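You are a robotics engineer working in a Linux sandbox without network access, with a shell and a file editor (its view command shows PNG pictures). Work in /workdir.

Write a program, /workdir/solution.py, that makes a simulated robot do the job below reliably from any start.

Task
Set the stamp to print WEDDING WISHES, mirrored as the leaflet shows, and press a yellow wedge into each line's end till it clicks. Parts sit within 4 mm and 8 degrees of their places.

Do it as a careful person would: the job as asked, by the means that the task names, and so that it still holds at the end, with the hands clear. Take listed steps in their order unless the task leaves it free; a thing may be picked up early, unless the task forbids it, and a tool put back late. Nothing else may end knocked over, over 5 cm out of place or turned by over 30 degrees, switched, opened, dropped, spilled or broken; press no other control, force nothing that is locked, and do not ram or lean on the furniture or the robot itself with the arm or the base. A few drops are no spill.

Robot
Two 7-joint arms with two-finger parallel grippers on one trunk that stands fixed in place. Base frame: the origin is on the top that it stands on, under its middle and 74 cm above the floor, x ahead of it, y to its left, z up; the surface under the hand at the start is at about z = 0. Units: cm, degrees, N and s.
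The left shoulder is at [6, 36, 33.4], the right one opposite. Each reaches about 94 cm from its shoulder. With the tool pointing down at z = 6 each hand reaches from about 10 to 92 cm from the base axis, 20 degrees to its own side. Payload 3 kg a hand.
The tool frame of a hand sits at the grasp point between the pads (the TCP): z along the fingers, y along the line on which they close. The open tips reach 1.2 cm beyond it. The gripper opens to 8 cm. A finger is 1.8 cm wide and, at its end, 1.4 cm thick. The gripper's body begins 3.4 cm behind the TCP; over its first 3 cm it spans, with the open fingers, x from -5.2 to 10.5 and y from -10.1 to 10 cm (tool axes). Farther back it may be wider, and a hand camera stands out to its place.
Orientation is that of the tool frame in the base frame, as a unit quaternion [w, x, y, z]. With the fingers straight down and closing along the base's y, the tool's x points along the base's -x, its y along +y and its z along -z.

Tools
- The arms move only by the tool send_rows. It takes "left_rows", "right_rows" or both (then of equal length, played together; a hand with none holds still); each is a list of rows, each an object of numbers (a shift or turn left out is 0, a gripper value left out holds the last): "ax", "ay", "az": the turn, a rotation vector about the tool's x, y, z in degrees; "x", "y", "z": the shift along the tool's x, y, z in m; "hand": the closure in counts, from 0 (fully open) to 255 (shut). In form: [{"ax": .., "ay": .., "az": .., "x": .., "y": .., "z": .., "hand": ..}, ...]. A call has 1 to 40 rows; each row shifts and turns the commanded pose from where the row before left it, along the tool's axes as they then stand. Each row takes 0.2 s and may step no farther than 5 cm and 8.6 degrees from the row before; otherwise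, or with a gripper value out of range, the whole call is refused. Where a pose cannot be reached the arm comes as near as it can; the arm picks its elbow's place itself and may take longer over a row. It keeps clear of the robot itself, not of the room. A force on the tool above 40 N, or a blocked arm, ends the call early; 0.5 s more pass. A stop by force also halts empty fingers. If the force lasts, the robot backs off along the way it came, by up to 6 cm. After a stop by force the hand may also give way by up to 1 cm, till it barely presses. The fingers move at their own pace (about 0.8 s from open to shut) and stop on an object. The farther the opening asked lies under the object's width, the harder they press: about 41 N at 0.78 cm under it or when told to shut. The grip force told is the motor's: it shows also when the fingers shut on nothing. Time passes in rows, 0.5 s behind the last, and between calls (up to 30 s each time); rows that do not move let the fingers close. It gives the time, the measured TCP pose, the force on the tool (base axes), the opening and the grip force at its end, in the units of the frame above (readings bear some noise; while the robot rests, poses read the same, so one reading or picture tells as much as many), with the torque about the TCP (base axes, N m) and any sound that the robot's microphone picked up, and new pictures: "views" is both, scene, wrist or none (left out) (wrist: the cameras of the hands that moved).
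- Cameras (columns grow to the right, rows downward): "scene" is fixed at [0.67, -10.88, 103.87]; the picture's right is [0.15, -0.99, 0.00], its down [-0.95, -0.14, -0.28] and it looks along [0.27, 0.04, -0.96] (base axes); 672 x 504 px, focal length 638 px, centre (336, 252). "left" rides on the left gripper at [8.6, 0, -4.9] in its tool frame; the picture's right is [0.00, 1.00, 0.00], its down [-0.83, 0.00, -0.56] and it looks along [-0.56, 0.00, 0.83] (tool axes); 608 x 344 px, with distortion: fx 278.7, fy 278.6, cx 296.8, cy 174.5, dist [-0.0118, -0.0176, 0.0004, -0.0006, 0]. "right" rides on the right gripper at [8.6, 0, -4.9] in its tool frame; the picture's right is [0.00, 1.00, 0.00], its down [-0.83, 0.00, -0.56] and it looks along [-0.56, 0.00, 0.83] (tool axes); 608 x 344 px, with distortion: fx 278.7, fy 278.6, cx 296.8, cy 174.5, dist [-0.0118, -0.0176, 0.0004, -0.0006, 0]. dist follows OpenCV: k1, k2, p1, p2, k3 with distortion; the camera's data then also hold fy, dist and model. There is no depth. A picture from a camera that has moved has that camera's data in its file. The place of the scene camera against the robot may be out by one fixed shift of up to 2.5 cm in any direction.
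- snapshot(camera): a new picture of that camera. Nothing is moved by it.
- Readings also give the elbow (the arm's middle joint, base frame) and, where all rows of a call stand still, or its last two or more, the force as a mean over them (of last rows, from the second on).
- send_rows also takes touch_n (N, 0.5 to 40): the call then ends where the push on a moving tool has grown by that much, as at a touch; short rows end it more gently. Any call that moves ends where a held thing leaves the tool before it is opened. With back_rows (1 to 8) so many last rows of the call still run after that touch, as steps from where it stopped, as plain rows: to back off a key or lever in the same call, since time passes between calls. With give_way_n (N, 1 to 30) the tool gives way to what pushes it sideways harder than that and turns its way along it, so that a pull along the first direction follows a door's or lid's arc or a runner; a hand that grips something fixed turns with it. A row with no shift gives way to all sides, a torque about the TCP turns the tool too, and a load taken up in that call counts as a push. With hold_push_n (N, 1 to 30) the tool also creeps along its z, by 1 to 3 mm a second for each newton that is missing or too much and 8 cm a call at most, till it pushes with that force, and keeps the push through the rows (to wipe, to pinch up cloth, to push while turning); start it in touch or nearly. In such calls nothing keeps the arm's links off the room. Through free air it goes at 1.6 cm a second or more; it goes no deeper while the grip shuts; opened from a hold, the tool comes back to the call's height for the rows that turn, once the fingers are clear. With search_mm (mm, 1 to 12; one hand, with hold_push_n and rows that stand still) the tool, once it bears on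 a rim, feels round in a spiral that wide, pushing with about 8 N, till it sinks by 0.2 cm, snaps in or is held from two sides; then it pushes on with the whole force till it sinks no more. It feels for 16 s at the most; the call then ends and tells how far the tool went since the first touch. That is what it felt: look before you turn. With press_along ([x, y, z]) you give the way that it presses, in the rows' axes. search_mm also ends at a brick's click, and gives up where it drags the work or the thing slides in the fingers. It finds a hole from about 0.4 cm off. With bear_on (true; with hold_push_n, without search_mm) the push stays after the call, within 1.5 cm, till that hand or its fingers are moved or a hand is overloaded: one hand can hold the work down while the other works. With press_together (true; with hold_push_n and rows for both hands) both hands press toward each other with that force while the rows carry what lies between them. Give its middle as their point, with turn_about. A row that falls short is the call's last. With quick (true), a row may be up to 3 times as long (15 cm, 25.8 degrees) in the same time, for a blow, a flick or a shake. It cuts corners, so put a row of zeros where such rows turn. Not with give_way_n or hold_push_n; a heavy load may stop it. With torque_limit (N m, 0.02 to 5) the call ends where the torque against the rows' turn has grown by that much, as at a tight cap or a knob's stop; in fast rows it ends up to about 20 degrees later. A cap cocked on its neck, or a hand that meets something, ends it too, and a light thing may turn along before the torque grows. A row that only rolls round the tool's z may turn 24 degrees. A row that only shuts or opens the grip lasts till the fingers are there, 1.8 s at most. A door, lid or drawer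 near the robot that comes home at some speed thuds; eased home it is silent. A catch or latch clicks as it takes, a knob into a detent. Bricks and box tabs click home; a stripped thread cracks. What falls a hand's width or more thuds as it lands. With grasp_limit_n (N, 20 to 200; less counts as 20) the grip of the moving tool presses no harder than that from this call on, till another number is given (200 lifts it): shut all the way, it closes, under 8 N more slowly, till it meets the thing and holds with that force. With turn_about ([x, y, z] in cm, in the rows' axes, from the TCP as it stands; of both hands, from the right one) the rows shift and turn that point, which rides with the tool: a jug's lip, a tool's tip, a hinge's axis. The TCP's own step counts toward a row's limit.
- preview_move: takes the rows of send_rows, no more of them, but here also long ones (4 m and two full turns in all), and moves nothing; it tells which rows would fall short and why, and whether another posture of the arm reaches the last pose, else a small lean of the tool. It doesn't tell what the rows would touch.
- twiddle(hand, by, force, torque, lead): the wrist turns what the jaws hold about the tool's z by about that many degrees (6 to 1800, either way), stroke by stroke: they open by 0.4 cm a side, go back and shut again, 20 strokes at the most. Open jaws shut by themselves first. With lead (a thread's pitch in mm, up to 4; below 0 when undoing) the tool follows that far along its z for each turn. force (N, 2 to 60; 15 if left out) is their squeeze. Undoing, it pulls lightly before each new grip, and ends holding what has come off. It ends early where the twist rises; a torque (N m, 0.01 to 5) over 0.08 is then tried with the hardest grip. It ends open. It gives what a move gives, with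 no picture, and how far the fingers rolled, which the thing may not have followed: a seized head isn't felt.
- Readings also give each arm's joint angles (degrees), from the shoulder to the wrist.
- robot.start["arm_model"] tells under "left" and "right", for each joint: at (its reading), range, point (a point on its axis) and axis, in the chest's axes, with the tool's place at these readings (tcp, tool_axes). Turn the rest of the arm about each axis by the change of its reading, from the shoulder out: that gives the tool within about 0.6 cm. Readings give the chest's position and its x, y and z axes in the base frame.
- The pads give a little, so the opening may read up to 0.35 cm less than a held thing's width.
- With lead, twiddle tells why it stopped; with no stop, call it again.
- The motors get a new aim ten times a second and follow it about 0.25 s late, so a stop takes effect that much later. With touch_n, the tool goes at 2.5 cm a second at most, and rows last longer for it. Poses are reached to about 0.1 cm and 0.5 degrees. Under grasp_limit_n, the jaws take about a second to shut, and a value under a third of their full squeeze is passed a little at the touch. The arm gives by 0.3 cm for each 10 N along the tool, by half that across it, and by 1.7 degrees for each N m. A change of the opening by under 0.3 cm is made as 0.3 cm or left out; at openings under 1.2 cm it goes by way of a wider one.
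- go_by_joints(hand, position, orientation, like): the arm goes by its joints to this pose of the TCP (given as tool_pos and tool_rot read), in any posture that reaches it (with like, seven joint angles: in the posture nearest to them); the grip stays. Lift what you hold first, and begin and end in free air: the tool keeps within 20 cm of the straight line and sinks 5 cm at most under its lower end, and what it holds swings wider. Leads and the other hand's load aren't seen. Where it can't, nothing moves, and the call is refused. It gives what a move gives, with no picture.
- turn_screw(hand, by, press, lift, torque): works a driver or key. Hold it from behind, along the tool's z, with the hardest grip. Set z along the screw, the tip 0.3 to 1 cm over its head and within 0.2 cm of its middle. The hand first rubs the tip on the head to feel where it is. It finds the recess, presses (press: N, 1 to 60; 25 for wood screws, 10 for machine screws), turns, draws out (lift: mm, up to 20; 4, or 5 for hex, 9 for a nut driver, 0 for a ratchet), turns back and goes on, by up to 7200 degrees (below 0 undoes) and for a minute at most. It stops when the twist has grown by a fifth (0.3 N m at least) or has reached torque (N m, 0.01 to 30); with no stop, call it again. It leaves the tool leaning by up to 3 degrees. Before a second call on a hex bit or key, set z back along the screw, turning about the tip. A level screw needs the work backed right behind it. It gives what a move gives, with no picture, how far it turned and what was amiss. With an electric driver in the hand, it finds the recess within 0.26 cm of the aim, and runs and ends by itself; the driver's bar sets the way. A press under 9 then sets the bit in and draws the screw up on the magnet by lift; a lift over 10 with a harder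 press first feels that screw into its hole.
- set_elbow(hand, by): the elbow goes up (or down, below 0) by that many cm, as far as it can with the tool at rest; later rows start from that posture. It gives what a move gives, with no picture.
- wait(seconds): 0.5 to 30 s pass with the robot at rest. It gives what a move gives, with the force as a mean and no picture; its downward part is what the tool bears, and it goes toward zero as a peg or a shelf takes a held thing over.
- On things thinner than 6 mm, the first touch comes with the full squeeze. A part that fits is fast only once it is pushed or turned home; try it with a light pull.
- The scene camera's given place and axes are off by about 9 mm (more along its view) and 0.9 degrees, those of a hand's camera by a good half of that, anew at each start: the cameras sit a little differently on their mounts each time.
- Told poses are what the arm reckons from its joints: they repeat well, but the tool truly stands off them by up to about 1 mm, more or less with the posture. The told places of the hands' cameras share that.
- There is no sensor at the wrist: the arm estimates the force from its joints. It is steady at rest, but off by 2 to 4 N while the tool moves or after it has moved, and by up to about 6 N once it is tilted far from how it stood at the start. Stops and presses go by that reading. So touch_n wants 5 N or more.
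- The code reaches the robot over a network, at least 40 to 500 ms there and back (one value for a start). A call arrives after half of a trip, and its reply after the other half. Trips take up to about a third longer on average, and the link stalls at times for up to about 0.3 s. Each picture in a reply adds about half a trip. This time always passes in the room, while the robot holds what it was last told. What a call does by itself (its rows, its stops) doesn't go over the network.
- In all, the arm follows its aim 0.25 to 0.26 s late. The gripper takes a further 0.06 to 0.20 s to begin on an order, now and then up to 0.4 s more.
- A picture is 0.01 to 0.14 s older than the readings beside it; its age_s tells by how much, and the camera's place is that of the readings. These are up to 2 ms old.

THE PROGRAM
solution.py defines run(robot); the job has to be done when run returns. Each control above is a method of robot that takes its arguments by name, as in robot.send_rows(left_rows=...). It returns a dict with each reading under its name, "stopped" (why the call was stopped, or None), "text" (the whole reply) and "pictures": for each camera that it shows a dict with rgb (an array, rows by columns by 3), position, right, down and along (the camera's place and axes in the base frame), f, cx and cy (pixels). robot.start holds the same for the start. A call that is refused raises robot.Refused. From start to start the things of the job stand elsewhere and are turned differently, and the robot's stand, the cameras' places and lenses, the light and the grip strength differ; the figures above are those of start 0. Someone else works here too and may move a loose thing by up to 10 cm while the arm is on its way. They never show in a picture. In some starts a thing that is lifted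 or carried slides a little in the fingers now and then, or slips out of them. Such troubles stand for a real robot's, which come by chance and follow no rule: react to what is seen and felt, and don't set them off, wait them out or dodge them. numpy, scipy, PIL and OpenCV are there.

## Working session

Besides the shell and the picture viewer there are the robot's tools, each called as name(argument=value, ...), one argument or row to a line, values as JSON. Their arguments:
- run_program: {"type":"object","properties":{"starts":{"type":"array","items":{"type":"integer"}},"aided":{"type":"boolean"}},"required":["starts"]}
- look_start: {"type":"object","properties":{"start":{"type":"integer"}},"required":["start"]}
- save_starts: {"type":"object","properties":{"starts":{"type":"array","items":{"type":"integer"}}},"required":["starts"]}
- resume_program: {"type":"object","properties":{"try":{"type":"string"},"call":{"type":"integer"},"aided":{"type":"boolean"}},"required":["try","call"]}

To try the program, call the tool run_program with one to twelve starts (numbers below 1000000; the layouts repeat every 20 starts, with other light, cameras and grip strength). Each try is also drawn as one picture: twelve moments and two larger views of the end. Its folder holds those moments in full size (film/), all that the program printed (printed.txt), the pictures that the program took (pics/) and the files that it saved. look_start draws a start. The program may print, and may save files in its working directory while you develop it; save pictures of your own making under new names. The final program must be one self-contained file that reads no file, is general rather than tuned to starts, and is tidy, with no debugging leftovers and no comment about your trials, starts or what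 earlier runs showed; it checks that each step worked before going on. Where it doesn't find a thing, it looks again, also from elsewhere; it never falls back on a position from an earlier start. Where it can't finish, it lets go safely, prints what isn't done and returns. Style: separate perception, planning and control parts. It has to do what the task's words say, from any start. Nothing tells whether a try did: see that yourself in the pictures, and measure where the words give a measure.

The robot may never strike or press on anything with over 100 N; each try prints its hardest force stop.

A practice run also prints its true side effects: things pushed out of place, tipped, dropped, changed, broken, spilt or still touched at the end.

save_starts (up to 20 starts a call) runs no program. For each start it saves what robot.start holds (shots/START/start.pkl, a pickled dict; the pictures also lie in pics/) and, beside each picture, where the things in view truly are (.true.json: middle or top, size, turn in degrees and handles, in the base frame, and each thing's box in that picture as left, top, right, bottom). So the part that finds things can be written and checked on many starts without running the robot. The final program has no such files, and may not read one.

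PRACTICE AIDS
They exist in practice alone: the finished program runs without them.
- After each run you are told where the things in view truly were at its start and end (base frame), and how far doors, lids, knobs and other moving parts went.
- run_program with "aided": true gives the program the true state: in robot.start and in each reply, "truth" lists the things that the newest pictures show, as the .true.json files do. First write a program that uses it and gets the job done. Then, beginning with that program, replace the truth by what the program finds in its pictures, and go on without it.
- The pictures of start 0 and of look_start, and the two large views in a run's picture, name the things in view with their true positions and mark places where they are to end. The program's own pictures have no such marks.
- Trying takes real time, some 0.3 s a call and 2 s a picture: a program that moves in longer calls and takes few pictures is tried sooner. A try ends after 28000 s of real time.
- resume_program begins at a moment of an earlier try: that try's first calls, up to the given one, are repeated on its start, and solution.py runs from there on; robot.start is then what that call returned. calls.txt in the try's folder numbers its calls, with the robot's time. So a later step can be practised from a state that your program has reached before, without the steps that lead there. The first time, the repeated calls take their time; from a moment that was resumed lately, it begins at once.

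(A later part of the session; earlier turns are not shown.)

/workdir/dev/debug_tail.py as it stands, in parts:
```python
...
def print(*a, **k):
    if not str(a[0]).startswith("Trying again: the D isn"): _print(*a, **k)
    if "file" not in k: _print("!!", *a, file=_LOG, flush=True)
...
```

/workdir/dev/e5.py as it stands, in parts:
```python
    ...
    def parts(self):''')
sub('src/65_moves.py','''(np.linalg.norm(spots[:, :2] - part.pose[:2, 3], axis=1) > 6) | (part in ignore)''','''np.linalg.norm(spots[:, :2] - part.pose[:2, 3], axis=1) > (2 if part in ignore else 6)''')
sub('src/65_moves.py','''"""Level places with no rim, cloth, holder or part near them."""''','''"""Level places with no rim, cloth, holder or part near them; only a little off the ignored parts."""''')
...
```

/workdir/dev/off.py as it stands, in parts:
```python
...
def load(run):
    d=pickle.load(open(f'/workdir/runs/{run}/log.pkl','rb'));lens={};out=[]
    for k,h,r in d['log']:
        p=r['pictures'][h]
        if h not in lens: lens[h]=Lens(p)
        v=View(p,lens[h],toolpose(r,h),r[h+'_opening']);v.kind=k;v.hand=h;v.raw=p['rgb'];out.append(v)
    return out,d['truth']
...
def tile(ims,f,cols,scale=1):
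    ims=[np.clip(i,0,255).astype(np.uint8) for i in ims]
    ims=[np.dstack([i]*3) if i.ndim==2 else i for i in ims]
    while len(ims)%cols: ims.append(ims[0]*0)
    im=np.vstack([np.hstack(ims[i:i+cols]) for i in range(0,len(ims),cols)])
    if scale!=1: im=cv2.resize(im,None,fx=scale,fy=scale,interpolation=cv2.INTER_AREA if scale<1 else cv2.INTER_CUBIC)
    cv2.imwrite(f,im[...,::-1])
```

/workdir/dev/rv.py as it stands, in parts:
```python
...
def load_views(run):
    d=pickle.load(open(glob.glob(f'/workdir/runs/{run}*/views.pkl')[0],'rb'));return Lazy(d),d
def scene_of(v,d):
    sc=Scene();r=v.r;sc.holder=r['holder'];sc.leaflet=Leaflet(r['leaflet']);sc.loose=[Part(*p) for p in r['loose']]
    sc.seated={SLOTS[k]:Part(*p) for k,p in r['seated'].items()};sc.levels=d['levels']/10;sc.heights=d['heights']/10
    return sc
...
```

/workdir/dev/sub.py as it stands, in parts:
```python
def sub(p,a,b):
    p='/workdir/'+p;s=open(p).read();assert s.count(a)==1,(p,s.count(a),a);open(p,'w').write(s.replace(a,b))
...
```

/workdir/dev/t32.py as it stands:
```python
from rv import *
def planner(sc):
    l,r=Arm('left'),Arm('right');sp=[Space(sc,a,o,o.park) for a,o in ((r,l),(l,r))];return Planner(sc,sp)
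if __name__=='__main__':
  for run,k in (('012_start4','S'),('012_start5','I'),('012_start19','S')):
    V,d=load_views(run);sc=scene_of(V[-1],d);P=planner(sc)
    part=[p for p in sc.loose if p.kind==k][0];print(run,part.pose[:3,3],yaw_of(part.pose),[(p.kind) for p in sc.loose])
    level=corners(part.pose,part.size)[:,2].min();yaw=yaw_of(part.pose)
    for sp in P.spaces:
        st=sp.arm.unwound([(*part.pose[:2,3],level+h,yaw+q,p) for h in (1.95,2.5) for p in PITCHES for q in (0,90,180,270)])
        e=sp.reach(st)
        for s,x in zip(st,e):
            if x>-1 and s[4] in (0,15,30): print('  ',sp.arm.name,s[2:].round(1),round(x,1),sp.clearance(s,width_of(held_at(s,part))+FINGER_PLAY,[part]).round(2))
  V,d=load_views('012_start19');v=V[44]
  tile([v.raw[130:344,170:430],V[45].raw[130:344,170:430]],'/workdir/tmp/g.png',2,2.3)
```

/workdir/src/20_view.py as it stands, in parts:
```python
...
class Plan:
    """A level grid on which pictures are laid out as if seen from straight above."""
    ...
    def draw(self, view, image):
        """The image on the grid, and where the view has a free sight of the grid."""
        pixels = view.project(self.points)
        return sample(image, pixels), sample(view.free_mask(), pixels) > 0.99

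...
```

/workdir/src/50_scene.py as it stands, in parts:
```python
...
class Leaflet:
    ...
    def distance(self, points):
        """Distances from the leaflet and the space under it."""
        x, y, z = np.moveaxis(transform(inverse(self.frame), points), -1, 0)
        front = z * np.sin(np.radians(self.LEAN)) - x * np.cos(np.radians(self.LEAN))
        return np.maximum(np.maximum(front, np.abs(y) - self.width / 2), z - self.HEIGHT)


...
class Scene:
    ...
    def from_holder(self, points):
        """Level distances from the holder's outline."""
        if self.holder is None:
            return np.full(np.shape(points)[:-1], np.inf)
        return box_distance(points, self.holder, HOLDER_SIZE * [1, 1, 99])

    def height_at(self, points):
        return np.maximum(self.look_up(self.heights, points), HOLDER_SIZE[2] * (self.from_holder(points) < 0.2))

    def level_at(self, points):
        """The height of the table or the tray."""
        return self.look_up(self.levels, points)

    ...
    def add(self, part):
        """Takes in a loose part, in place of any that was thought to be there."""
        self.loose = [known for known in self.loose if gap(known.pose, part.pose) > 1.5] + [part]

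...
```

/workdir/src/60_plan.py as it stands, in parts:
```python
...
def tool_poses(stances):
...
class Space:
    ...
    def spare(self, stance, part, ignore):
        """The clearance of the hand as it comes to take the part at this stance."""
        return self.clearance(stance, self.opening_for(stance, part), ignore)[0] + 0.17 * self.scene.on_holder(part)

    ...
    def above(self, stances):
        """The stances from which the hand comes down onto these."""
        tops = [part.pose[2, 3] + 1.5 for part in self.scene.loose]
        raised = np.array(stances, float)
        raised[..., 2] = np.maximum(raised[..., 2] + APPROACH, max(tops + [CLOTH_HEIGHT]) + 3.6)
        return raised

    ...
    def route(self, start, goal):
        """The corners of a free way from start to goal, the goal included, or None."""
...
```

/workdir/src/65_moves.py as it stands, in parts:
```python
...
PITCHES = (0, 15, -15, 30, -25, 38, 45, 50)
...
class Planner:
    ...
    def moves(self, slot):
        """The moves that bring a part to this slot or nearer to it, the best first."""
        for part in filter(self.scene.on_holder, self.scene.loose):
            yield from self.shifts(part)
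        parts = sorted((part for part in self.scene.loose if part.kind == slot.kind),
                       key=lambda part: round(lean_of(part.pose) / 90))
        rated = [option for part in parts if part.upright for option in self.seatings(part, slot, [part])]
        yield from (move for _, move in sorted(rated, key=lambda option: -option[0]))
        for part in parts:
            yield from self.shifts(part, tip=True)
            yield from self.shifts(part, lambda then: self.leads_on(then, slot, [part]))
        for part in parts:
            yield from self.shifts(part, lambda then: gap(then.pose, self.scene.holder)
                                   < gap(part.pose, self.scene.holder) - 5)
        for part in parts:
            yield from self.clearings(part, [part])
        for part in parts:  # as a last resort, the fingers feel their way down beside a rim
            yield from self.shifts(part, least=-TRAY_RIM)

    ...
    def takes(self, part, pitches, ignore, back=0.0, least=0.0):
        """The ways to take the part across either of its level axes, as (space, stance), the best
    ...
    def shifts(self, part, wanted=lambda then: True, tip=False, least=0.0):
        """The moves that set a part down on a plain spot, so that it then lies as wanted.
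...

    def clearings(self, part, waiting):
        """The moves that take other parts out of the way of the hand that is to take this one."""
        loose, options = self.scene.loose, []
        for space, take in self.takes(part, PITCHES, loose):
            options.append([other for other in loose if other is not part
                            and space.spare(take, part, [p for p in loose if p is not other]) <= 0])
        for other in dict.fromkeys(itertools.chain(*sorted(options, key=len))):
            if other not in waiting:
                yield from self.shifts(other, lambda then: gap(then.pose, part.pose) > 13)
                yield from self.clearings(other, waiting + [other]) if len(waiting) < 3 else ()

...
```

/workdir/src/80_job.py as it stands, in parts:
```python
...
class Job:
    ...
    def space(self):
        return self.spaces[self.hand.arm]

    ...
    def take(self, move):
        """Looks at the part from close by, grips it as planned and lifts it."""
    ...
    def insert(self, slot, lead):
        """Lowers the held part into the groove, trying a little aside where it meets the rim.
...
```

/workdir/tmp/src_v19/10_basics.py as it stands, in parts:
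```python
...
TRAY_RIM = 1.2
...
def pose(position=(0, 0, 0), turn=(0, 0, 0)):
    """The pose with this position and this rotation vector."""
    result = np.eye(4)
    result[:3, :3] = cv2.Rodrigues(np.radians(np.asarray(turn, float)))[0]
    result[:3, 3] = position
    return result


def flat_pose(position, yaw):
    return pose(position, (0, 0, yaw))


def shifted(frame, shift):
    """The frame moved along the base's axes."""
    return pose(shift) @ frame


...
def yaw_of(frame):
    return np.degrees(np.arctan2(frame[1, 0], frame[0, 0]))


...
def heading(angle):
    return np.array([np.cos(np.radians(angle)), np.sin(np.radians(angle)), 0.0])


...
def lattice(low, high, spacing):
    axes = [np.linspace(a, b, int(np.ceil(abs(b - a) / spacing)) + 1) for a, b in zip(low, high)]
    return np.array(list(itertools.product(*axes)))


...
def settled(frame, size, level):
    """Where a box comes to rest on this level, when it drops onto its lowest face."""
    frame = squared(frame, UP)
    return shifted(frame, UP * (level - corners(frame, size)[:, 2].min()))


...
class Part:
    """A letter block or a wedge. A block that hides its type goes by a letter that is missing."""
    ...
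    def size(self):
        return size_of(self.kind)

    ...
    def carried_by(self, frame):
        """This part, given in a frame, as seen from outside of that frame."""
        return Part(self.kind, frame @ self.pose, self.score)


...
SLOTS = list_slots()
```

```bash
cd /workdir && grep -n "TRAY_" src/*.py | head -8; ls runs | tr '\n' ' '; ls shots 2>/dev/null | tr '\n' ' '; ls dev; ls shots/0 shots/0/pics 2>/dev/null
```

```text
src/10_basics.py:35:TRAY_SIZE = np.array([26.2, 26.2, 99.0])
src/10_basics.py:36:TRAY_FLOOR = 0.4
src/10_basics.py:37:TRAY_RIM = 1.2
src/50_scene.py:53:    plan = Plan((2, -70), (66, 70), TRAY_RIM, 2)
src/50_scene.py:54:    fits = [find_rectangle(plan, plan.blend(views, colour)[0], TRAY_SIZE[:2], np.arange(-44, 46, 2))
src/50_scene.py:86:            depth = box_distance(self.plan.points, tray, TRAY_SIZE)
src/50_scene.py:87:            self.levels[depth < 0] = self.heights[depth < 0] = TRAY_FLOOR
src/50_scene.py:88:            self.heights[(depth > -1.3) & (depth < 0.6)] = TRAY_RIM
002_start1 003_start1 004_start4 005_start4 006_start4 007_start4 008_start4 009_start13 009_start15 009_start17 009_start19 009_start22 009_start26 009_start28 009_start34 009_start38 009_start43 009_start5 009_start7 010_start13 010_start19 010_start38 010_start4 011_start4 012_start19 012_start4 012_start5 012_start9 013_start9 014_start9 015_start100 015_start101 015_start102 015_start103 015_start104 015_start105 015_start106 015_start108 015_start110 015_start119 016_start108 017_start207 017_start211 017_start212 017_start213 017_start214 017_start216 018_start109 018_start111 018_start112 018_start113 018_start114 018_start115 018_start116 018_start117 018_start118 018_start120 018_start121 018_start126 019_start116 019_start117 019_start213 019_start221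 019_start222 019_start223 019_start224 019_start225 019_start227 019_start228 020_start116 020_start221 020_start222 020_start224 020_start225 020_start227 020_start228 020_start229 020_start230 020_start231 020_start232 020_start327 021_start400 021_start401 021_start402 021_start403 021_start404 021_start405 021_start406 021_start407 021_start412 021_start413 021_start416 021_start419 0 1 10 11 12 13 14 15 16 17 18 19 2 3 4 5 6 7 8 9 ba.py
build.sh
debug_tail.py
drop_tail.py
e1.py
e2.py
e3.py
e4.py
e5.py
geo.py
grid.py
ins.py
layouts.py
lg.sh
lib0.py
lib1.py
mkdrop.sh
mont.py
off.py
resume.py
rv.py
sol_shelf.py
sub.py
t1.py
t10.py
t11.py
t12.py
t13.py
t14.py
t15.py
t16.py
t2.py
t20.py
t21.py
t3.py
t30.py
t31.py
t32.py
t33.py
t34.py
t35.py
t36.py
t37.py
t38.py
t4.py
t40.py
t41.py
t42.py
t43.py
t44.py
t45.py
t5.py
t50.py
t51.py
t52.py
t53.py
t54.py
t55.py
t56.py
t57.py
t58.py
t59.py
t6.py
t60.py
t7.py
t8.py
t9.py
truth.py
shots/0:
pics
start.pkl

shots/0/pics:
000_left.json
000_left.png
000_left.true.json
000_right.json
000_right.png
000_right.true.json
000_scene.json
000_scene.png
000_scene.true.json
```

```bash
cd /workdir && cat src/70_hand*.py; sed -n 1,140p src/10_basics*.py
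```

```text
# =====================================================================================
# Control
# =====================================================================================

TOUCH_FORCE = 8
LEG_LENGTH, LEG_TURN = 22, 130  # a way is gone in legs, with the elbow set right after each


class Trouble(Exception):
    """A step didn't work; the job goes on from the state that it left."""


class Hand:
    """Moves one hand, and keeps track of its commanded pose (aim) and of what it holds."""

    def __init__(self, robot, arm):
        self.robot, self.arm, self.name = robot, arm, arm.name
        self.lens = Lens(robot.start["pictures"][self.name])
        self.held = None  # a Part in the tool frame
        self.clicks = 0  # how many catches it has heard take, less those that let go again
        self.read(robot.start)
        self.aim = self.tool

    def read(self, reply):
        w, x, y, z = reply[f"{self.name}_tool_rot"]
        turn = Rotation.from_quat([x, y, z, w]).as_rotvec(degrees=True)
        self.told = pose(reply[f"{self.name}_tool_pos"], turn)
        self.opening = reply[f"{self.name}_opening"]
        self.push = reply[f"{self.name}_wrist_force"][2]
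        heard = str(reply.get("heard"))
        self.clicks += ("snap" in heard or "click" in heard) - ("pop" in heard)
        self.reply = reply

    @property
    def tool(self):
        return shifted(self.told, -self.lens.floor * UP)

    @property
    def stance(self):
        return self.arm.stance_of(self.tool)

    def digest(self, reply, aim):
        """Takes in the reply to a move toward this aim. Gives whether a touch ended the move."""
        self.read(reply)
        stopped, short = self.reply["stopped"], "out of reach" in self.reply["text"]
        touched = bool(stopped) and "row's line" in stopped
        if touched:
            line = unit((aim - self.aim)[:3, 3])
            self.aim = shifted(self.aim, line * (line @ (self.tool - self.aim)[:3, 3]))
        else:
            self.aim = self.tool if stopped or short else aim
        if self.held is not None and self.opening < width_of(self.held) - 0.6:
            lost, self.held = self.held, None
            raise Trouble(f"the {lost.kind} slipped out of the {self.name} hand")
        if not touched and (stopped or short and effort(self.stance, self.arm.stance_of(aim)) > 1.5):
            raise Trouble(stopped or f"the {self.name} arm fell short")
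        return touched

    def rows(self, poses):
        steps = [inverse(a) @ b for a, b in zip([self.aim, *poses], poses)]
        values = [map(float, [*step[:3, 3] / 100, *turn_of(step)]) for step in steps]
        return [dict(zip(("x", "y", "z", "ax", "ay", "az"), row)) for row in values]

    def send(self, poses, opening=None, **options):
        """Takes the aim through these poses, a row each. Gives whether a touch ended that early."""
        for first in range(0, len(poses), 40):
            batch = poses[first:first + 40]
            rows = self.rows(batch)
            if opening is not None:
                rows[0]["hand"] = int(np.clip(round((8 - opening) * 255 / 8), 0, 255))
            try:
                reply = self.robot.send_rows(**{f"{self.name}_rows": rows}, **options)
            except self.robot.Refused as refusal:
                raise Trouble(f"the {self.name} arm refused to move: {refusal}") from refusal
            if self.digest(reply, batch[-1]):
                return True
        return False

    def view(self):
        """Takes a picture with the hand at rest."""
        self.send([self.aim], views="wrist")
        view = View(self.reply["pictures"][self.name], self.lens, self.told, self.opening)
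        if self.held is not None:
            view.held = corners(self.held.pose, self.held.size + 0.3)
        return view

    def travel(self, stances, opening=None):
        """Goes through free air along these corners."""
        step = 4.0 if self.held is None else 3.0
        for corner in stances:
            for end in stances_between(self.stance, corner, LEG_LENGTH, LEG_TURN):
                path = stances_between(self.arm.stance_of(self.aim), end, step, 7.0)
                self.send(tool_poses(path), opening)
                self.raise_elbow()

    def raise_elbow(self):
        """Brings the elbow back up when the arm has let it swivel aside."""
        joints = list(self.reply[f"{self.name}_joint angles"])
        if abs(joints[2]) > 20:
            wrist = self.arm.posture(self.stance)[1]
            joints[0], joints[2] = float(-self.arm.side * self.arm.azimuth(wrist)), 0.0
            x, y, z, w = Rotation.from_matrix(self.aim[:3, :3]).as_quat().tolist()
            position = (self.aim[:3, 3] + self.lens.floor * UP).tolist()
            with suppress(self.robot.Refused):  # then the elbow has to be where it is
                self.digest(self.robot.go_by_joints(hand=self.name, position=position,
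                                                    orientation=[w, x, y, z], like=joints), self.aim)

    def can_travel(self, stances):
        """Whether the robot itself finds every pose along these corners in reach."""
        path = [self.stance]
        for corner in stances:
            path += list(stances_between(path[-1], corner, 20, 40))
        reply = self.robot.preview_move(**{f"{self.name}_rows": self.rows(tool_poses(path[1:41]))})
        return "fall short" not in reply["text"]

    def glide(self, aim, step, **options):
        """Takes the aim straight to a pose. Gives whether a touch ended that early."""
        change = inverse(self.aim) @ aim
        shift, turn = change[:3, 3], turn_of(change)
        count = int(np.ceil(max(1, np.linalg.norm(shift) / step, np.linalg.norm(turn) / 5)))
        shares = np.arange(1, count + 1) / count
        return self.send([self.aim @ pose(shift * share, turn * share) for share in shares], **options)

    def steer(self, target, step=1.5):
        """Moves the aim by as much as the tool stands off the target."""
        self.glide(target @ inverse(self.tool) @ self.aim, step)

    def rise(self, height):
        """Goes straight up to this height, if it is lower."""
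        if height > self.aim[2, 3] + 0.05:
            self.glide(shifted(self.aim, UP * (height - self.aim[2, 3])), 1.2)

    def sink(self, height):
        """Goes straight down to this height, or till it touches. Gives how far above it ends."""
        self.glide(shifted(self.aim, UP * (height - self.tool[2, 3])), 0.4, touch_n=TOUCH_FORCE)
        return self.tool[2, 3] - height

    def grip(self):
        self.send([self.aim], opening=0, grasp_limit_n=50)

    def release(self, opening):
        self.held = None
        self.send([self.aim], opening=opening)


"""Sets the greeting stamp to WEDDING WISHES and locks both lines with their wedges.

Units are cm, degrees, N and s. A pose is a 4 x 4 matrix in the robot's base frame.
The file has four parts: geometry, perception, planning and control.
"""
import itertools
from collections import Counter
from contextlib import suppress
from dataclasses import dataclass
from functools import cached_property

import cv2
import numpy as np
from scipy.optimize import least_squares
from scipy.spatial.transform import Rotation

# =====================================================================================
# Geometry: poses and the shapes of the things
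# =====================================================================================

UP = np.array([0.0, 0.0, 1.0])
CORNER_SIGNS = np.array(list(itertools.product((-1.0, 1.0), repeat=3)))

# Holder frame: origin under its middle, x toward the lines' first letters, y toward the top line.
HOLDER_SIZE = np.array([17.03, 8.83, 2.7])
GROOVE_WIDTH = 2.28
GROOVE_FLOOR = 1.8
LINES = (("WEDDING", 2.055, 14.05), ("WISHES", -2.055, 12.23))  # word, groove's y and length

# Part frame: origin in its middle, x along the line, y toward the letter's top, z out of the type.
WEDGE = "wedge"
BLOCK_SIZE = np.array([1.8, 2.2, 2.2])
WEDGE_SIZE = np.array([1.2, 2.2, 1.8])
RELIEF = 0.18  # the red type stands this far proud of the wood
TRAY_SIZE = np.array([26.2, 26.2, 99.0])
TRAY_FLOOR = 0.4
TRAY_RIM = 1.2
CLOTH_HEIGHT, CLOTH_SLOPE = 4.0, 0.8


def pose(position=(0, 0, 0), turn=(0, 0, 0)):
    """The pose with this position and this rotation vector."""
    result = np.eye(4)
    result[:3, :3] = cv2.Rodrigues(np.radians(np.asarray(turn, float)))[0]
    result[:3, 3] = position
    return result


def flat_pose(position, yaw):
    return pose(position, (0, 0, yaw))


def shifted(frame, shift):
    """The frame moved along the base's axes."""
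    return pose(shift) @ frame


def inverse(frame):
    result = np.eye(4)
    result[:3, :3] = frame[:3, :3].T
    result[:3, 3] = -frame[:3, :3].T @ frame[:3, 3]
    return result


def transform(frame, points):
    return np.asarray(points, float) @ frame[:3, :3].T + frame[:3, 3]


def turn_of(frame):
    return Rotation.from_matrix(frame[:3, :3]).as_rotvec(degrees=True)


def yaw_of(frame):
    return np.degrees(np.arctan2(frame[1, 0], frame[0, 0]))


def lean_of(frame):
    """The angle between the frame's z and the vertical."""
    return np.degrees(np.arccos(np.clip(frame[2, 2], -1, 1)))


def tilt_of(frame):
    """The angle between the vertical and the nearest of the frame's axes."""
    return np.degrees(np.arccos(min(np.abs(frame[2, :3]).max(), 1)))


def wrap(angle):
    return (angle + 180.0) % 360.0 - 180.0


def heading(angle):
    return np.array([np.cos(np.radians(angle)), np.sin(np.radians(angle)), 0.0])


def unit(vectors):
    return vectors / np.maximum(np.linalg.norm(vectors, axis=-1, keepdims=True), 1e-9)


def gap(a, b):
    """The level distance between two poses."""
    return float(np.linalg.norm(a[:2, 3] - b[:2, 3]))


def lattice(low, high, spacing):
    axes = [np.linspace(a, b, int(np.ceil(abs(b - a) / spacing)) + 1) for a, b in zip(low, high)]
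    return np.array(list(itertools.product(*axes)))


def size_of(kind):
    return WEDGE_SIZE if kind == WEDGE else BLOCK_SIZE


def corners(frame, size):
    return transform(frame, CORNER_SIGNS * size / 2)


def box_distance(points, frame, size):
    """Distances of points from a box, below zero inside it."""
    beyond = np.abs(transform(inverse(frame), points)) - size / 2
    return np.linalg.norm(np.maximum(beyond, 0), axis=-1) + np.minimum(beyond.max(-1), 0)


def rod_distance(points, start, end):
    """Distances of points from the line between two ends."""
    run = np.subtract(end, start)
    share = np.clip((points - start) @ run / (run @ run), 0, 1)
    return np.linalg.norm(points - start - share[..., None] * run, axis=-1)


def squared(frame, direction):
    """The frame turned in its place, as little as brings one of its axes along the direction."""
    axes = np.vstack([frame[:3, :3].T, -frame[:3, :3].T])
    axis = axes[np.argmax(axes @ direction)]
    turn = unit(np.cross(axis, direction)) * np.degrees(np.arccos(min(axis @ direction, 1.0)))
    return pose(frame[:3, 3], turn) @ pose(turn=turn_of(frame))


def settled(frame, size, level):
    """Where a box comes to rest on this level, when it drops onto its lowest face."""
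    frame = squared(frame, UP)
```

```bash
cd /workdir && cat dev/sub.py && python3 - <<'E'
import sys; sys.path.insert(0,'dev')
from sub import *
p='src/65_moves.py'
sub(p,'''        for part in parts:
            yield from self.clearings(part, [part])
        for part in parts:  # as a last resort, the fingers feel their way down beside a rim
            yield from self.shifts(part, least=-TRAY_RIM)
''','''        for least, part in itertools.product((0.0, -TRAY_RIM), parts):  # at last, fingers feel down beside a rim
            yield from self.clearings(part, [part], least)
        for part in parts:
            yield from self.shifts(part, least=-TRAY_RIM)
''')
sub(p,'''    def clearings(self, part, waiting):''','''    def clearings(self, part, waiting, least=0.0):''')
sub(p,'''self.takes(part, PITCHES, loose):
            options.append([other for other in loose if other is not part
                            and space.spare(take, part, [p for p in loose if p is not other]) <= 0])''','''self.takes(part, PITCHES, loose, least=least):
            alone = min(space.spare(take, part, loose), 0)
            options.append([other for other in loose if other is not part
                            and space.spare(take, part, [p for p in loose if p is not other]) < alone])''')
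E
cat > dev/t61.py <<'E'
from t32 import *
import copy,os
def scenes():
    out={}
    for f in sorted(glob.glob('/workdir/runs/0[12][0189]_start*/views.pkl')):
        run=f.split('/')[-2]
        if run[:3] not in ('018','019','020','021'): continue
        lay=int(run.split('start')[1])%20
        d=pickle.load(open(f,'rb'))
        if 'levels' not in d: continue
        rs=[r for r in d['views'] if len(r['loose'])==15]
        if rs:
            r=rs[0];out[lay]=dict(r=dict(holder=r['holder'],leaflet=r['leaflet'],loose=r['loose'],seated={}),levels=d['levels'],heights=d['heights'])
    return out
if not os.path.exists('/workdir/tmp/scenes.pkl'): pickle.dump(scenes(),open('/workdir/tmp/scenes.pkl','wb'))
SC=pickle.load(open('/workdir/tmp/scenes.pkl','rb'))
def make(lay):
    s=SC[lay];return scene_of(types.SimpleNamespace(r=copy.deepcopy(s['r'])),s)
def ok_place(sc,part,xy,yaw,gapmin=3.3):
    p=np.array([*xy,0.])
    ring=p+lattice((-1.2,-1.2,0),(1.2,1.2,0),0.6)@flat_pose((0,0,0),yaw)[:3,:3].T
    lv=sc.level_at(p)
    if np.abs(sc.height_at(ring)-lv).max()>0.1: return None
    if sc.from_holder(p)<2.5 or sc.leaflet.distance(p)<2.5 or np.hypot(p[0]-6,abs(p[1])-36)<13 or np.hypot(p[0]-6,p[1])<10 or p[0]<17: return None
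    if any(o is not part and np.linalg.norm(o.pose[:2,3]-xy)<gapmin for o in sc.loose): return None
    return flat_pose([*xy,lv+part.size[2]/2],yaw)
def simulate(sc,verbose=False):
    P=planner(sc);st={s.arm:s.arm.park for s in P.spaces};n=0
    for slot in SLOTS:
        for count in range(20):
            best=None
            for m in itertools.islice(P.moves(slot),12):
                sp=m.space;a,b=sp.above(m.take),sp.above(m.put)
                if sp.route(st[sp.arm],a) and sp.route(a,b): best=m;break
            if best is None: return f'no move for {slot.kind} '+str([(p.pose[:3,3].round(1).tolist(),round(yaw_of(p.pose))) for p in sc.loose if p.kind==slot.kind]),n
            m=best;n+=1
            if verbose: print('  ',m.space.arm.name,m.part.kind,m.take.round(1),m.put.round(1),m.seats)
            st={s.arm:s.arm.park for s in P.spaces};st[m.space.arm]=m.space.above(m.put)
            sc.loose.remove(m.part)
            if m.seats: sc.seated[slot]=slot;break
            pt=m.held.carried_by(tool_poses(m.put));sc.add(Part(pt.kind,settled(pt.pose,pt.size,sc.level_at(m.put[:3]))))
        else: return f'loop for {slot.kind} '+str([(p.pose[:3,3].round(1).tolist(),round(yaw_of(p.pose))) for p in sc.loose if p.kind==slot.kind]),n
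    return None,n
def variant(seed,mode):
    rng=np.random.default_rng(seed);lay=sorted(SC)[seed%len(SC)];sc=make(lay)
    for p in sc.loose: p.pose=shifted(p.pose,[*rng.normal(0,.08,2),0])
    movers=rng.permutation(len(sc.loose))[:{'one':1,'many':8,'none':0}[mode]]
    for k in movers:
        part=sc.loose[k]
        if not part.upright: continue
        for _ in range(100):
            xy=part.pose[:2,3]+heading(rng.uniform(0,360))[:2]*rng.uniform(4,10)
            q=ok_place(sc,part,xy,yaw_of(part.pose)+(rng.uniform(-30,30) if mode=='one' else rng.uniform(0,360)))
            if q is not None: part.pose=q;break
    if mode=='many': sc.holder=flat_pose(sc.holder[:3,3],rng.uniform(0,360))
    return lay,sc
if __name__=='__main__':
    print(sorted(SC));mode=sys.argv[1]
    for seed in range(int(sys.argv[2]),int(sys.argv[3])):
        lay,sc=variant(seed,mode);t=time.time();H=sc.holder;why,n=simulate(sc,len(sys.argv)>4)
        if why or n>30: print(seed,'lay',lay,why,n,f'{time.time()-t:.0f}s','holder',H[:2,3].round(1),round(yaw_of(H)),flush=True)
E
cd dev && time python3 t61.py none 0 20
```

```text
def sub(p,a,b):
    p='/workdir/'+p;s=open(p).read();assert s.count(a)==1,(p,s.count(a),a);open(p,'w').write(s.replace(a,b))
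def between(p,a,b,new):
    p='/workdir/'+p;s=open(p).read();i=s.index(a);j=len(s) if b is None else s.index(b,i+1);open(p,'w').write(s[:i]+new+s[j:])
[0, 1, 2, 3, 4, 5, 6, 7, 8, 9, 10, 11, 12, 13, 14, 15, 16, 17, 18, 19]
10 lay 10 no move for W [] 12 1s holder [28.  -5.1] 43
real	1m17.755s
user	1m17.081s
sys	0m0.748s
```

```bash
cd /workdir/dev && python3 - <<'E'
from t61 import *
sc=make(10);print([(p.kind,p.pose[:3,3].round(1).tolist(),round(p.score,2)) for p in sc.loose])
E
grep -v locate_seated ../runs/020_start230/log.txt | grep -v "^      #" | grep -v "^    view" | cut -c1-200 | sed -n 1,30p
(OMP_NUM_THREADS=1 timeout 560 python3 t61.py one 0 130 > ../tmp/mc_one.txt 2>&1 &) ; OMP_NUM_THREADS=1 timeout 540 python3 t61.py many 0 130 > ../tmp/mc_many.txt 2>&1; cat ../tmp/mc_one.txt ../tmp/mc_many.txt | grep -v "lay 10 "
```

```text
[('E', [35.3, 40.4, 1.1], 0.99), ('E', [34.1, 18.1, 1.5], 0.99), ('S', [30.5, 32.6, 1.5], 0.99), ('I', [27.2, 18.3, 1.5], 0.99), ('I', [25.4, 28.4, 1.5], 0.99), ('D', [24.3, 38.8, 1.1], 0.99), ('G', [42.9, 23.5, 1.5], 0.98), ('W', [29.1, -34.6, 1.5], 0.98), ('H', [36.1, -34.5, 1.5], 0.98), ('N', [36.0, -27.6, 1.5], 0.97), ('S', [29.1, -41.5, 1.5], 0.97), ('D', [36.1, -41.6, 1.5], 0.97), ('S', [44.0, 52.3, 1.1], 0.92), ('wedge', [42.9, 16.5, 1.3], np.float64(0.99)), ('wedge', [29.1, -27.5, 1.3], np.float64(0.94))]
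  = find_holder (view0, view1, view2, view3, view4, view5, view6, view7) [37.12, -3.32, -0.0] yaw 44.4 lean 0.0 [0.1s]
> calibrate 
  = calibrate (view8, view9, view10, view11, view12) None [1.8s]
> find_holder_again  0.50
  = find_holder (view13) [27.71, -5.37, -0.0] yaw 42.5 lean 0.0 [0.1s]
  = calibrate (view14, view15, view16, view17, view18) [27.95, -5.08, 0.0] yaw 42.9 lean 0.0 [0.2s]
> calibrate 
  = calibrate (view19, view20, view21, view22, view23) [28.04, -5.11, 0.0] yaw 42.7 lean 0.0 [0.2s]
  = merge_sightings (W[36.65, -49.84, 1.1] turn[0.0, 0.0, 27.3] s0.98, D[36.06, -41.56, 1.5] turn[0.0, 0.0, -89.8] s0.97, S[29.06, -41.54, 1.5] turn[0.0, 0.0, 99.1] s0.97, W[29.11, -34.54, 1.5] turn[0
  = choose  right W[36.63, -49.87, 1.1] turn[0.0, 0.0, 28.7] s0.98 [36.63, -49.87, 2.91, 28.73, 15.0] > [37.0, -9.0, 2.91, 30.0, 15.0] seats=False [0.2s]
> take  right W[36.63, -49.87, 1.1] turn[0.0, 0.0, 28.7] s0.98 [36.63, -49.87, 2.91, 28.73, 15.0] > [37.0, -9.0, 2.91, 30.0, 15.0] seats=False
  = locate_loose view24 W[36.66, -49.83, 1.1] turn[0.0, 0.0, 28.1] s0.99 [0.0s]
> set_down  [37.0, -9.0, 2.91, 30.0, 15.0]
  = choose  left W[36.9, -9.0, 1.1] turn[-0.0, 0.0, 30.1] s0.00 [36.68, -9.13, 2.47, -149.93, 0.0] > [30.97, 0.38, 4.27, -137.33, 0.0] seats=True [0.0s]
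> take  left W[36.9, -9.0, 1.1] turn[-0.0, 0.0, 30.1] s0.00 [36.68, -9.13, 2.47, -149.93, 0.0] > [30.97, 0.38, 4.27, -137.33, 0.0] seats=True
  = locate_loose view25 W[36.83, -9.01, 1.1] turn[0.0, 0.0, 30.0] s0.98 [0.0s]
> seat  W[6.12, 2.06, 2.9] turn[0.0, 0.0, 0.0] s0.00
  = track_holder  True [0.0s]
  = locate_held view26 W[0.21, -0.03, 1.4] turn[-180.0, 0.0, -0.0] s0.98 [0.0s]
> insert  W[6.12, 2.06, 2.9] turn[0.0, 0.0, 0.0] s0.00 0.70
  = track_holder  True [0.0s]
  = choose  right E[34.1, 18.07, 1.5] turn[0.0, 0.0, 93.0] s0.99 [34.11, 17.82, 2.87, 93.01, 0.0] > [29.54, -0.76, 4.27, 43.13, 0.0] seats=True [0.2s]
> take  right E[34.1, 18.07, 1.5] turn[0.0, 0.0, 93.0] s0.99 [34.11, 17.82, 2.87, 93.01, 0.0] > [29.54, -0.76, 4.27, 43.13, 0.0] seats=True
  = locate_loose view28 E[34.21, 18.05, 1.5] turn[0.0, 0.0, 92.5] s0.98 [0.0s]
> seat  E[4.32, 2.06, 2.9] turn[0.0, 0.0, 0.0] s0.00
  = track_holder  True [0.0s]
  = locate_held view29 E[-0.31, -0.09, 1.32] turn[0.0, -180.0, -0.0] s0.98 [0.0s]
> insert  E[4.32, 2.06, 2.9] turn[0.0, 0.0, 0.0] s0.00 0.72
  = track_holder  True [0.0s]
  = choose  left D[24.27, 38.8, 1.1] turn[0.0, 0.0, 115.9] s0.99 [24.27, 38.8, 3.0, 25.9, 45.0] > [37.0, 6.0, 3.0, 30.0, 45.0] seats=False [0.3s]
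[0, 1, 2, 3, 4, 5, 6, 7, 8, 9, 10, 11, 12, 13, 14, 15, 16, 17, 18, 19]
[0, 1, 2, 3, 4, 5, 6, 7, 8, 9, 10, 11, 12, 13, 14, 15, 16, 17, 18, 19]
2 lay 2 no move for D [([22.1, 61.9, 1.1], -47)] 6 1s holder [29.4  2.9] 76
4 lay 4 no move for W [([25.3, 59.5, 1.1], -104)] 13 2s holder [29.1 -7.1] -148
15 lay 15 no move for W [([53.7, -25.6, 1.1], -171)] 13 2s holder [34.  -6.5] 136
46 lay 6 no move for I [([31.2, 60.5, 1.1], 22)] 12 10s holder [37.6  6.5] 161
49 lay 9 no move for D [([32.0, -59.5, 1.1], -178)] 6 2s holder [27.4 -9.1] -116
53 lay 13 no move for W [([47.4, -37.7, 1.1], 125)] 13 2s holder [ 32.6 -13.5] 127
69 lay 9 no move for D [([31.5, -60.1, 1.1], -163)] 6 1s holder [27.4 -9.1] 115
80 lay 0 no move for S [([35.4, -58.7, 1.1], 84)] 21 2s holder [ 35.4 -11.8] -117
88 lay 8 no move for N [([35.1, -22.2, 1.1], 154)] 8 2s holder [ 35.2 -12.3] -88
109 lay 9 no move for S [([28.0, -60.1, 1.1], 156)] 24 4s holder [27.4 -9.1] -20
```

```bash
cd /workdir/dev && sed -n 1,200p ../src/20_view.py | grep -n "class Plan" -A45 | head -70; cat > t62.py <<'E'
from t32 import *
runs={}
for f in sorted(glob.glob('/workdir/runs/0[12]*_start*/views.pkl')):
    run=f.split('/')[-2]
    if run[:3] in ('018','019','020','021'): runs[int(run.split('start')[1])%20]=run
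ims=[]
for lay in sorted(runs):
    V,d=load_views(runs[lay]);vs=V[0:8]
    plan=Plan((5,-90),(75,90),0,1.7)
    acc=0;n=0
    for v in vs:
        im,seen=plan.draw(v,v.raw.astype(np.float32));acc=acc+im*seen[...,None];n=n+seen
    im=np.ascontiguousarray((acc/np.maximum(n,1)[...,None]).transpose(1,0,2)[::-1,::-1]).astype(np.uint8)
    for y in (-70,70): x=int((90-y)*1.7);im[::3,x]=(255,0,0)
    cv2.putText(im,str(lay),(3,14),0,.5,(255,255,0),1);ims.append(im)
tile(ims,'/workdir/tmp/g.png',4,1.2)
E
python3 t62.py
```

```text
101:class Plan:
102-    """A level grid on which pictures are laid out as if seen from straight above."""
103-
104-    def __init__(self, low, high, height, scale):
105-        self.low, self.scale = np.asarray(low, float), scale
106-        x, y = np.meshgrid(np.arange(low[0], high[0], 1 / scale),
107-                           np.arange(low[1], high[1], 1 / scale))
108-        self.points = np.dstack([x, y, np.full(x.shape, float(height))])
109-
110-    def draw(self, view, image):
111-        """The image on the grid, and where the view has a free sight of the grid."""
112-        pixels = view.project(self.points)
113-        return sample(image, pixels), sample(view.free_mask(), pixels) > 0.99
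114-
115-    def blend(self, views, feature):
116-        """The mean of a feature over all views, and where any of them sees the grid."""
117-        drawn = [self.draw(view, feature(view)) for view in views]
118-        count = sum(seen.astype(np.float32) for _, seen in drawn)
119-        return sum(image * seen for image, seen in drawn) / np.maximum(count, 1), count > 0
120-
121-
122-def find_rectangle(plan, image, size, yaws, allowed=1.0):
123-    """The level pose at which a rectangle stands out most from its surround, and by how much."""
124-    reach = np.ceil(np.linalg.norm(size) / 2 + 2.5)
125-    offsets = Plan((-reach, -reach), (reach + 0.1, reach + 0.1), 0, plan.scale).points
126-    scores = []
127-    for yaw in yaws:
128-        depth = box_distance(offsets, flat_pose((0, 0, 0), yaw), np.array([*size, 99]))
129-        inside, around = depth < 0, (depth > 0.3) & (depth < 2.2)
130-        kernel = inside / inside.sum() - around / around.sum()
131-        scores.append(allowed * cv2.filter2D(image, -1, kernel, borderType=cv2.BORDER_REPLICATE))
132-    k, row, column = np.unravel_index(np.argmax(scores), np.shape(scores))
133-    return flat_pose(plan.points[row, column] * [1, 1, 0], yaws[k]), scores[k][row, column]
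134-
135-
```

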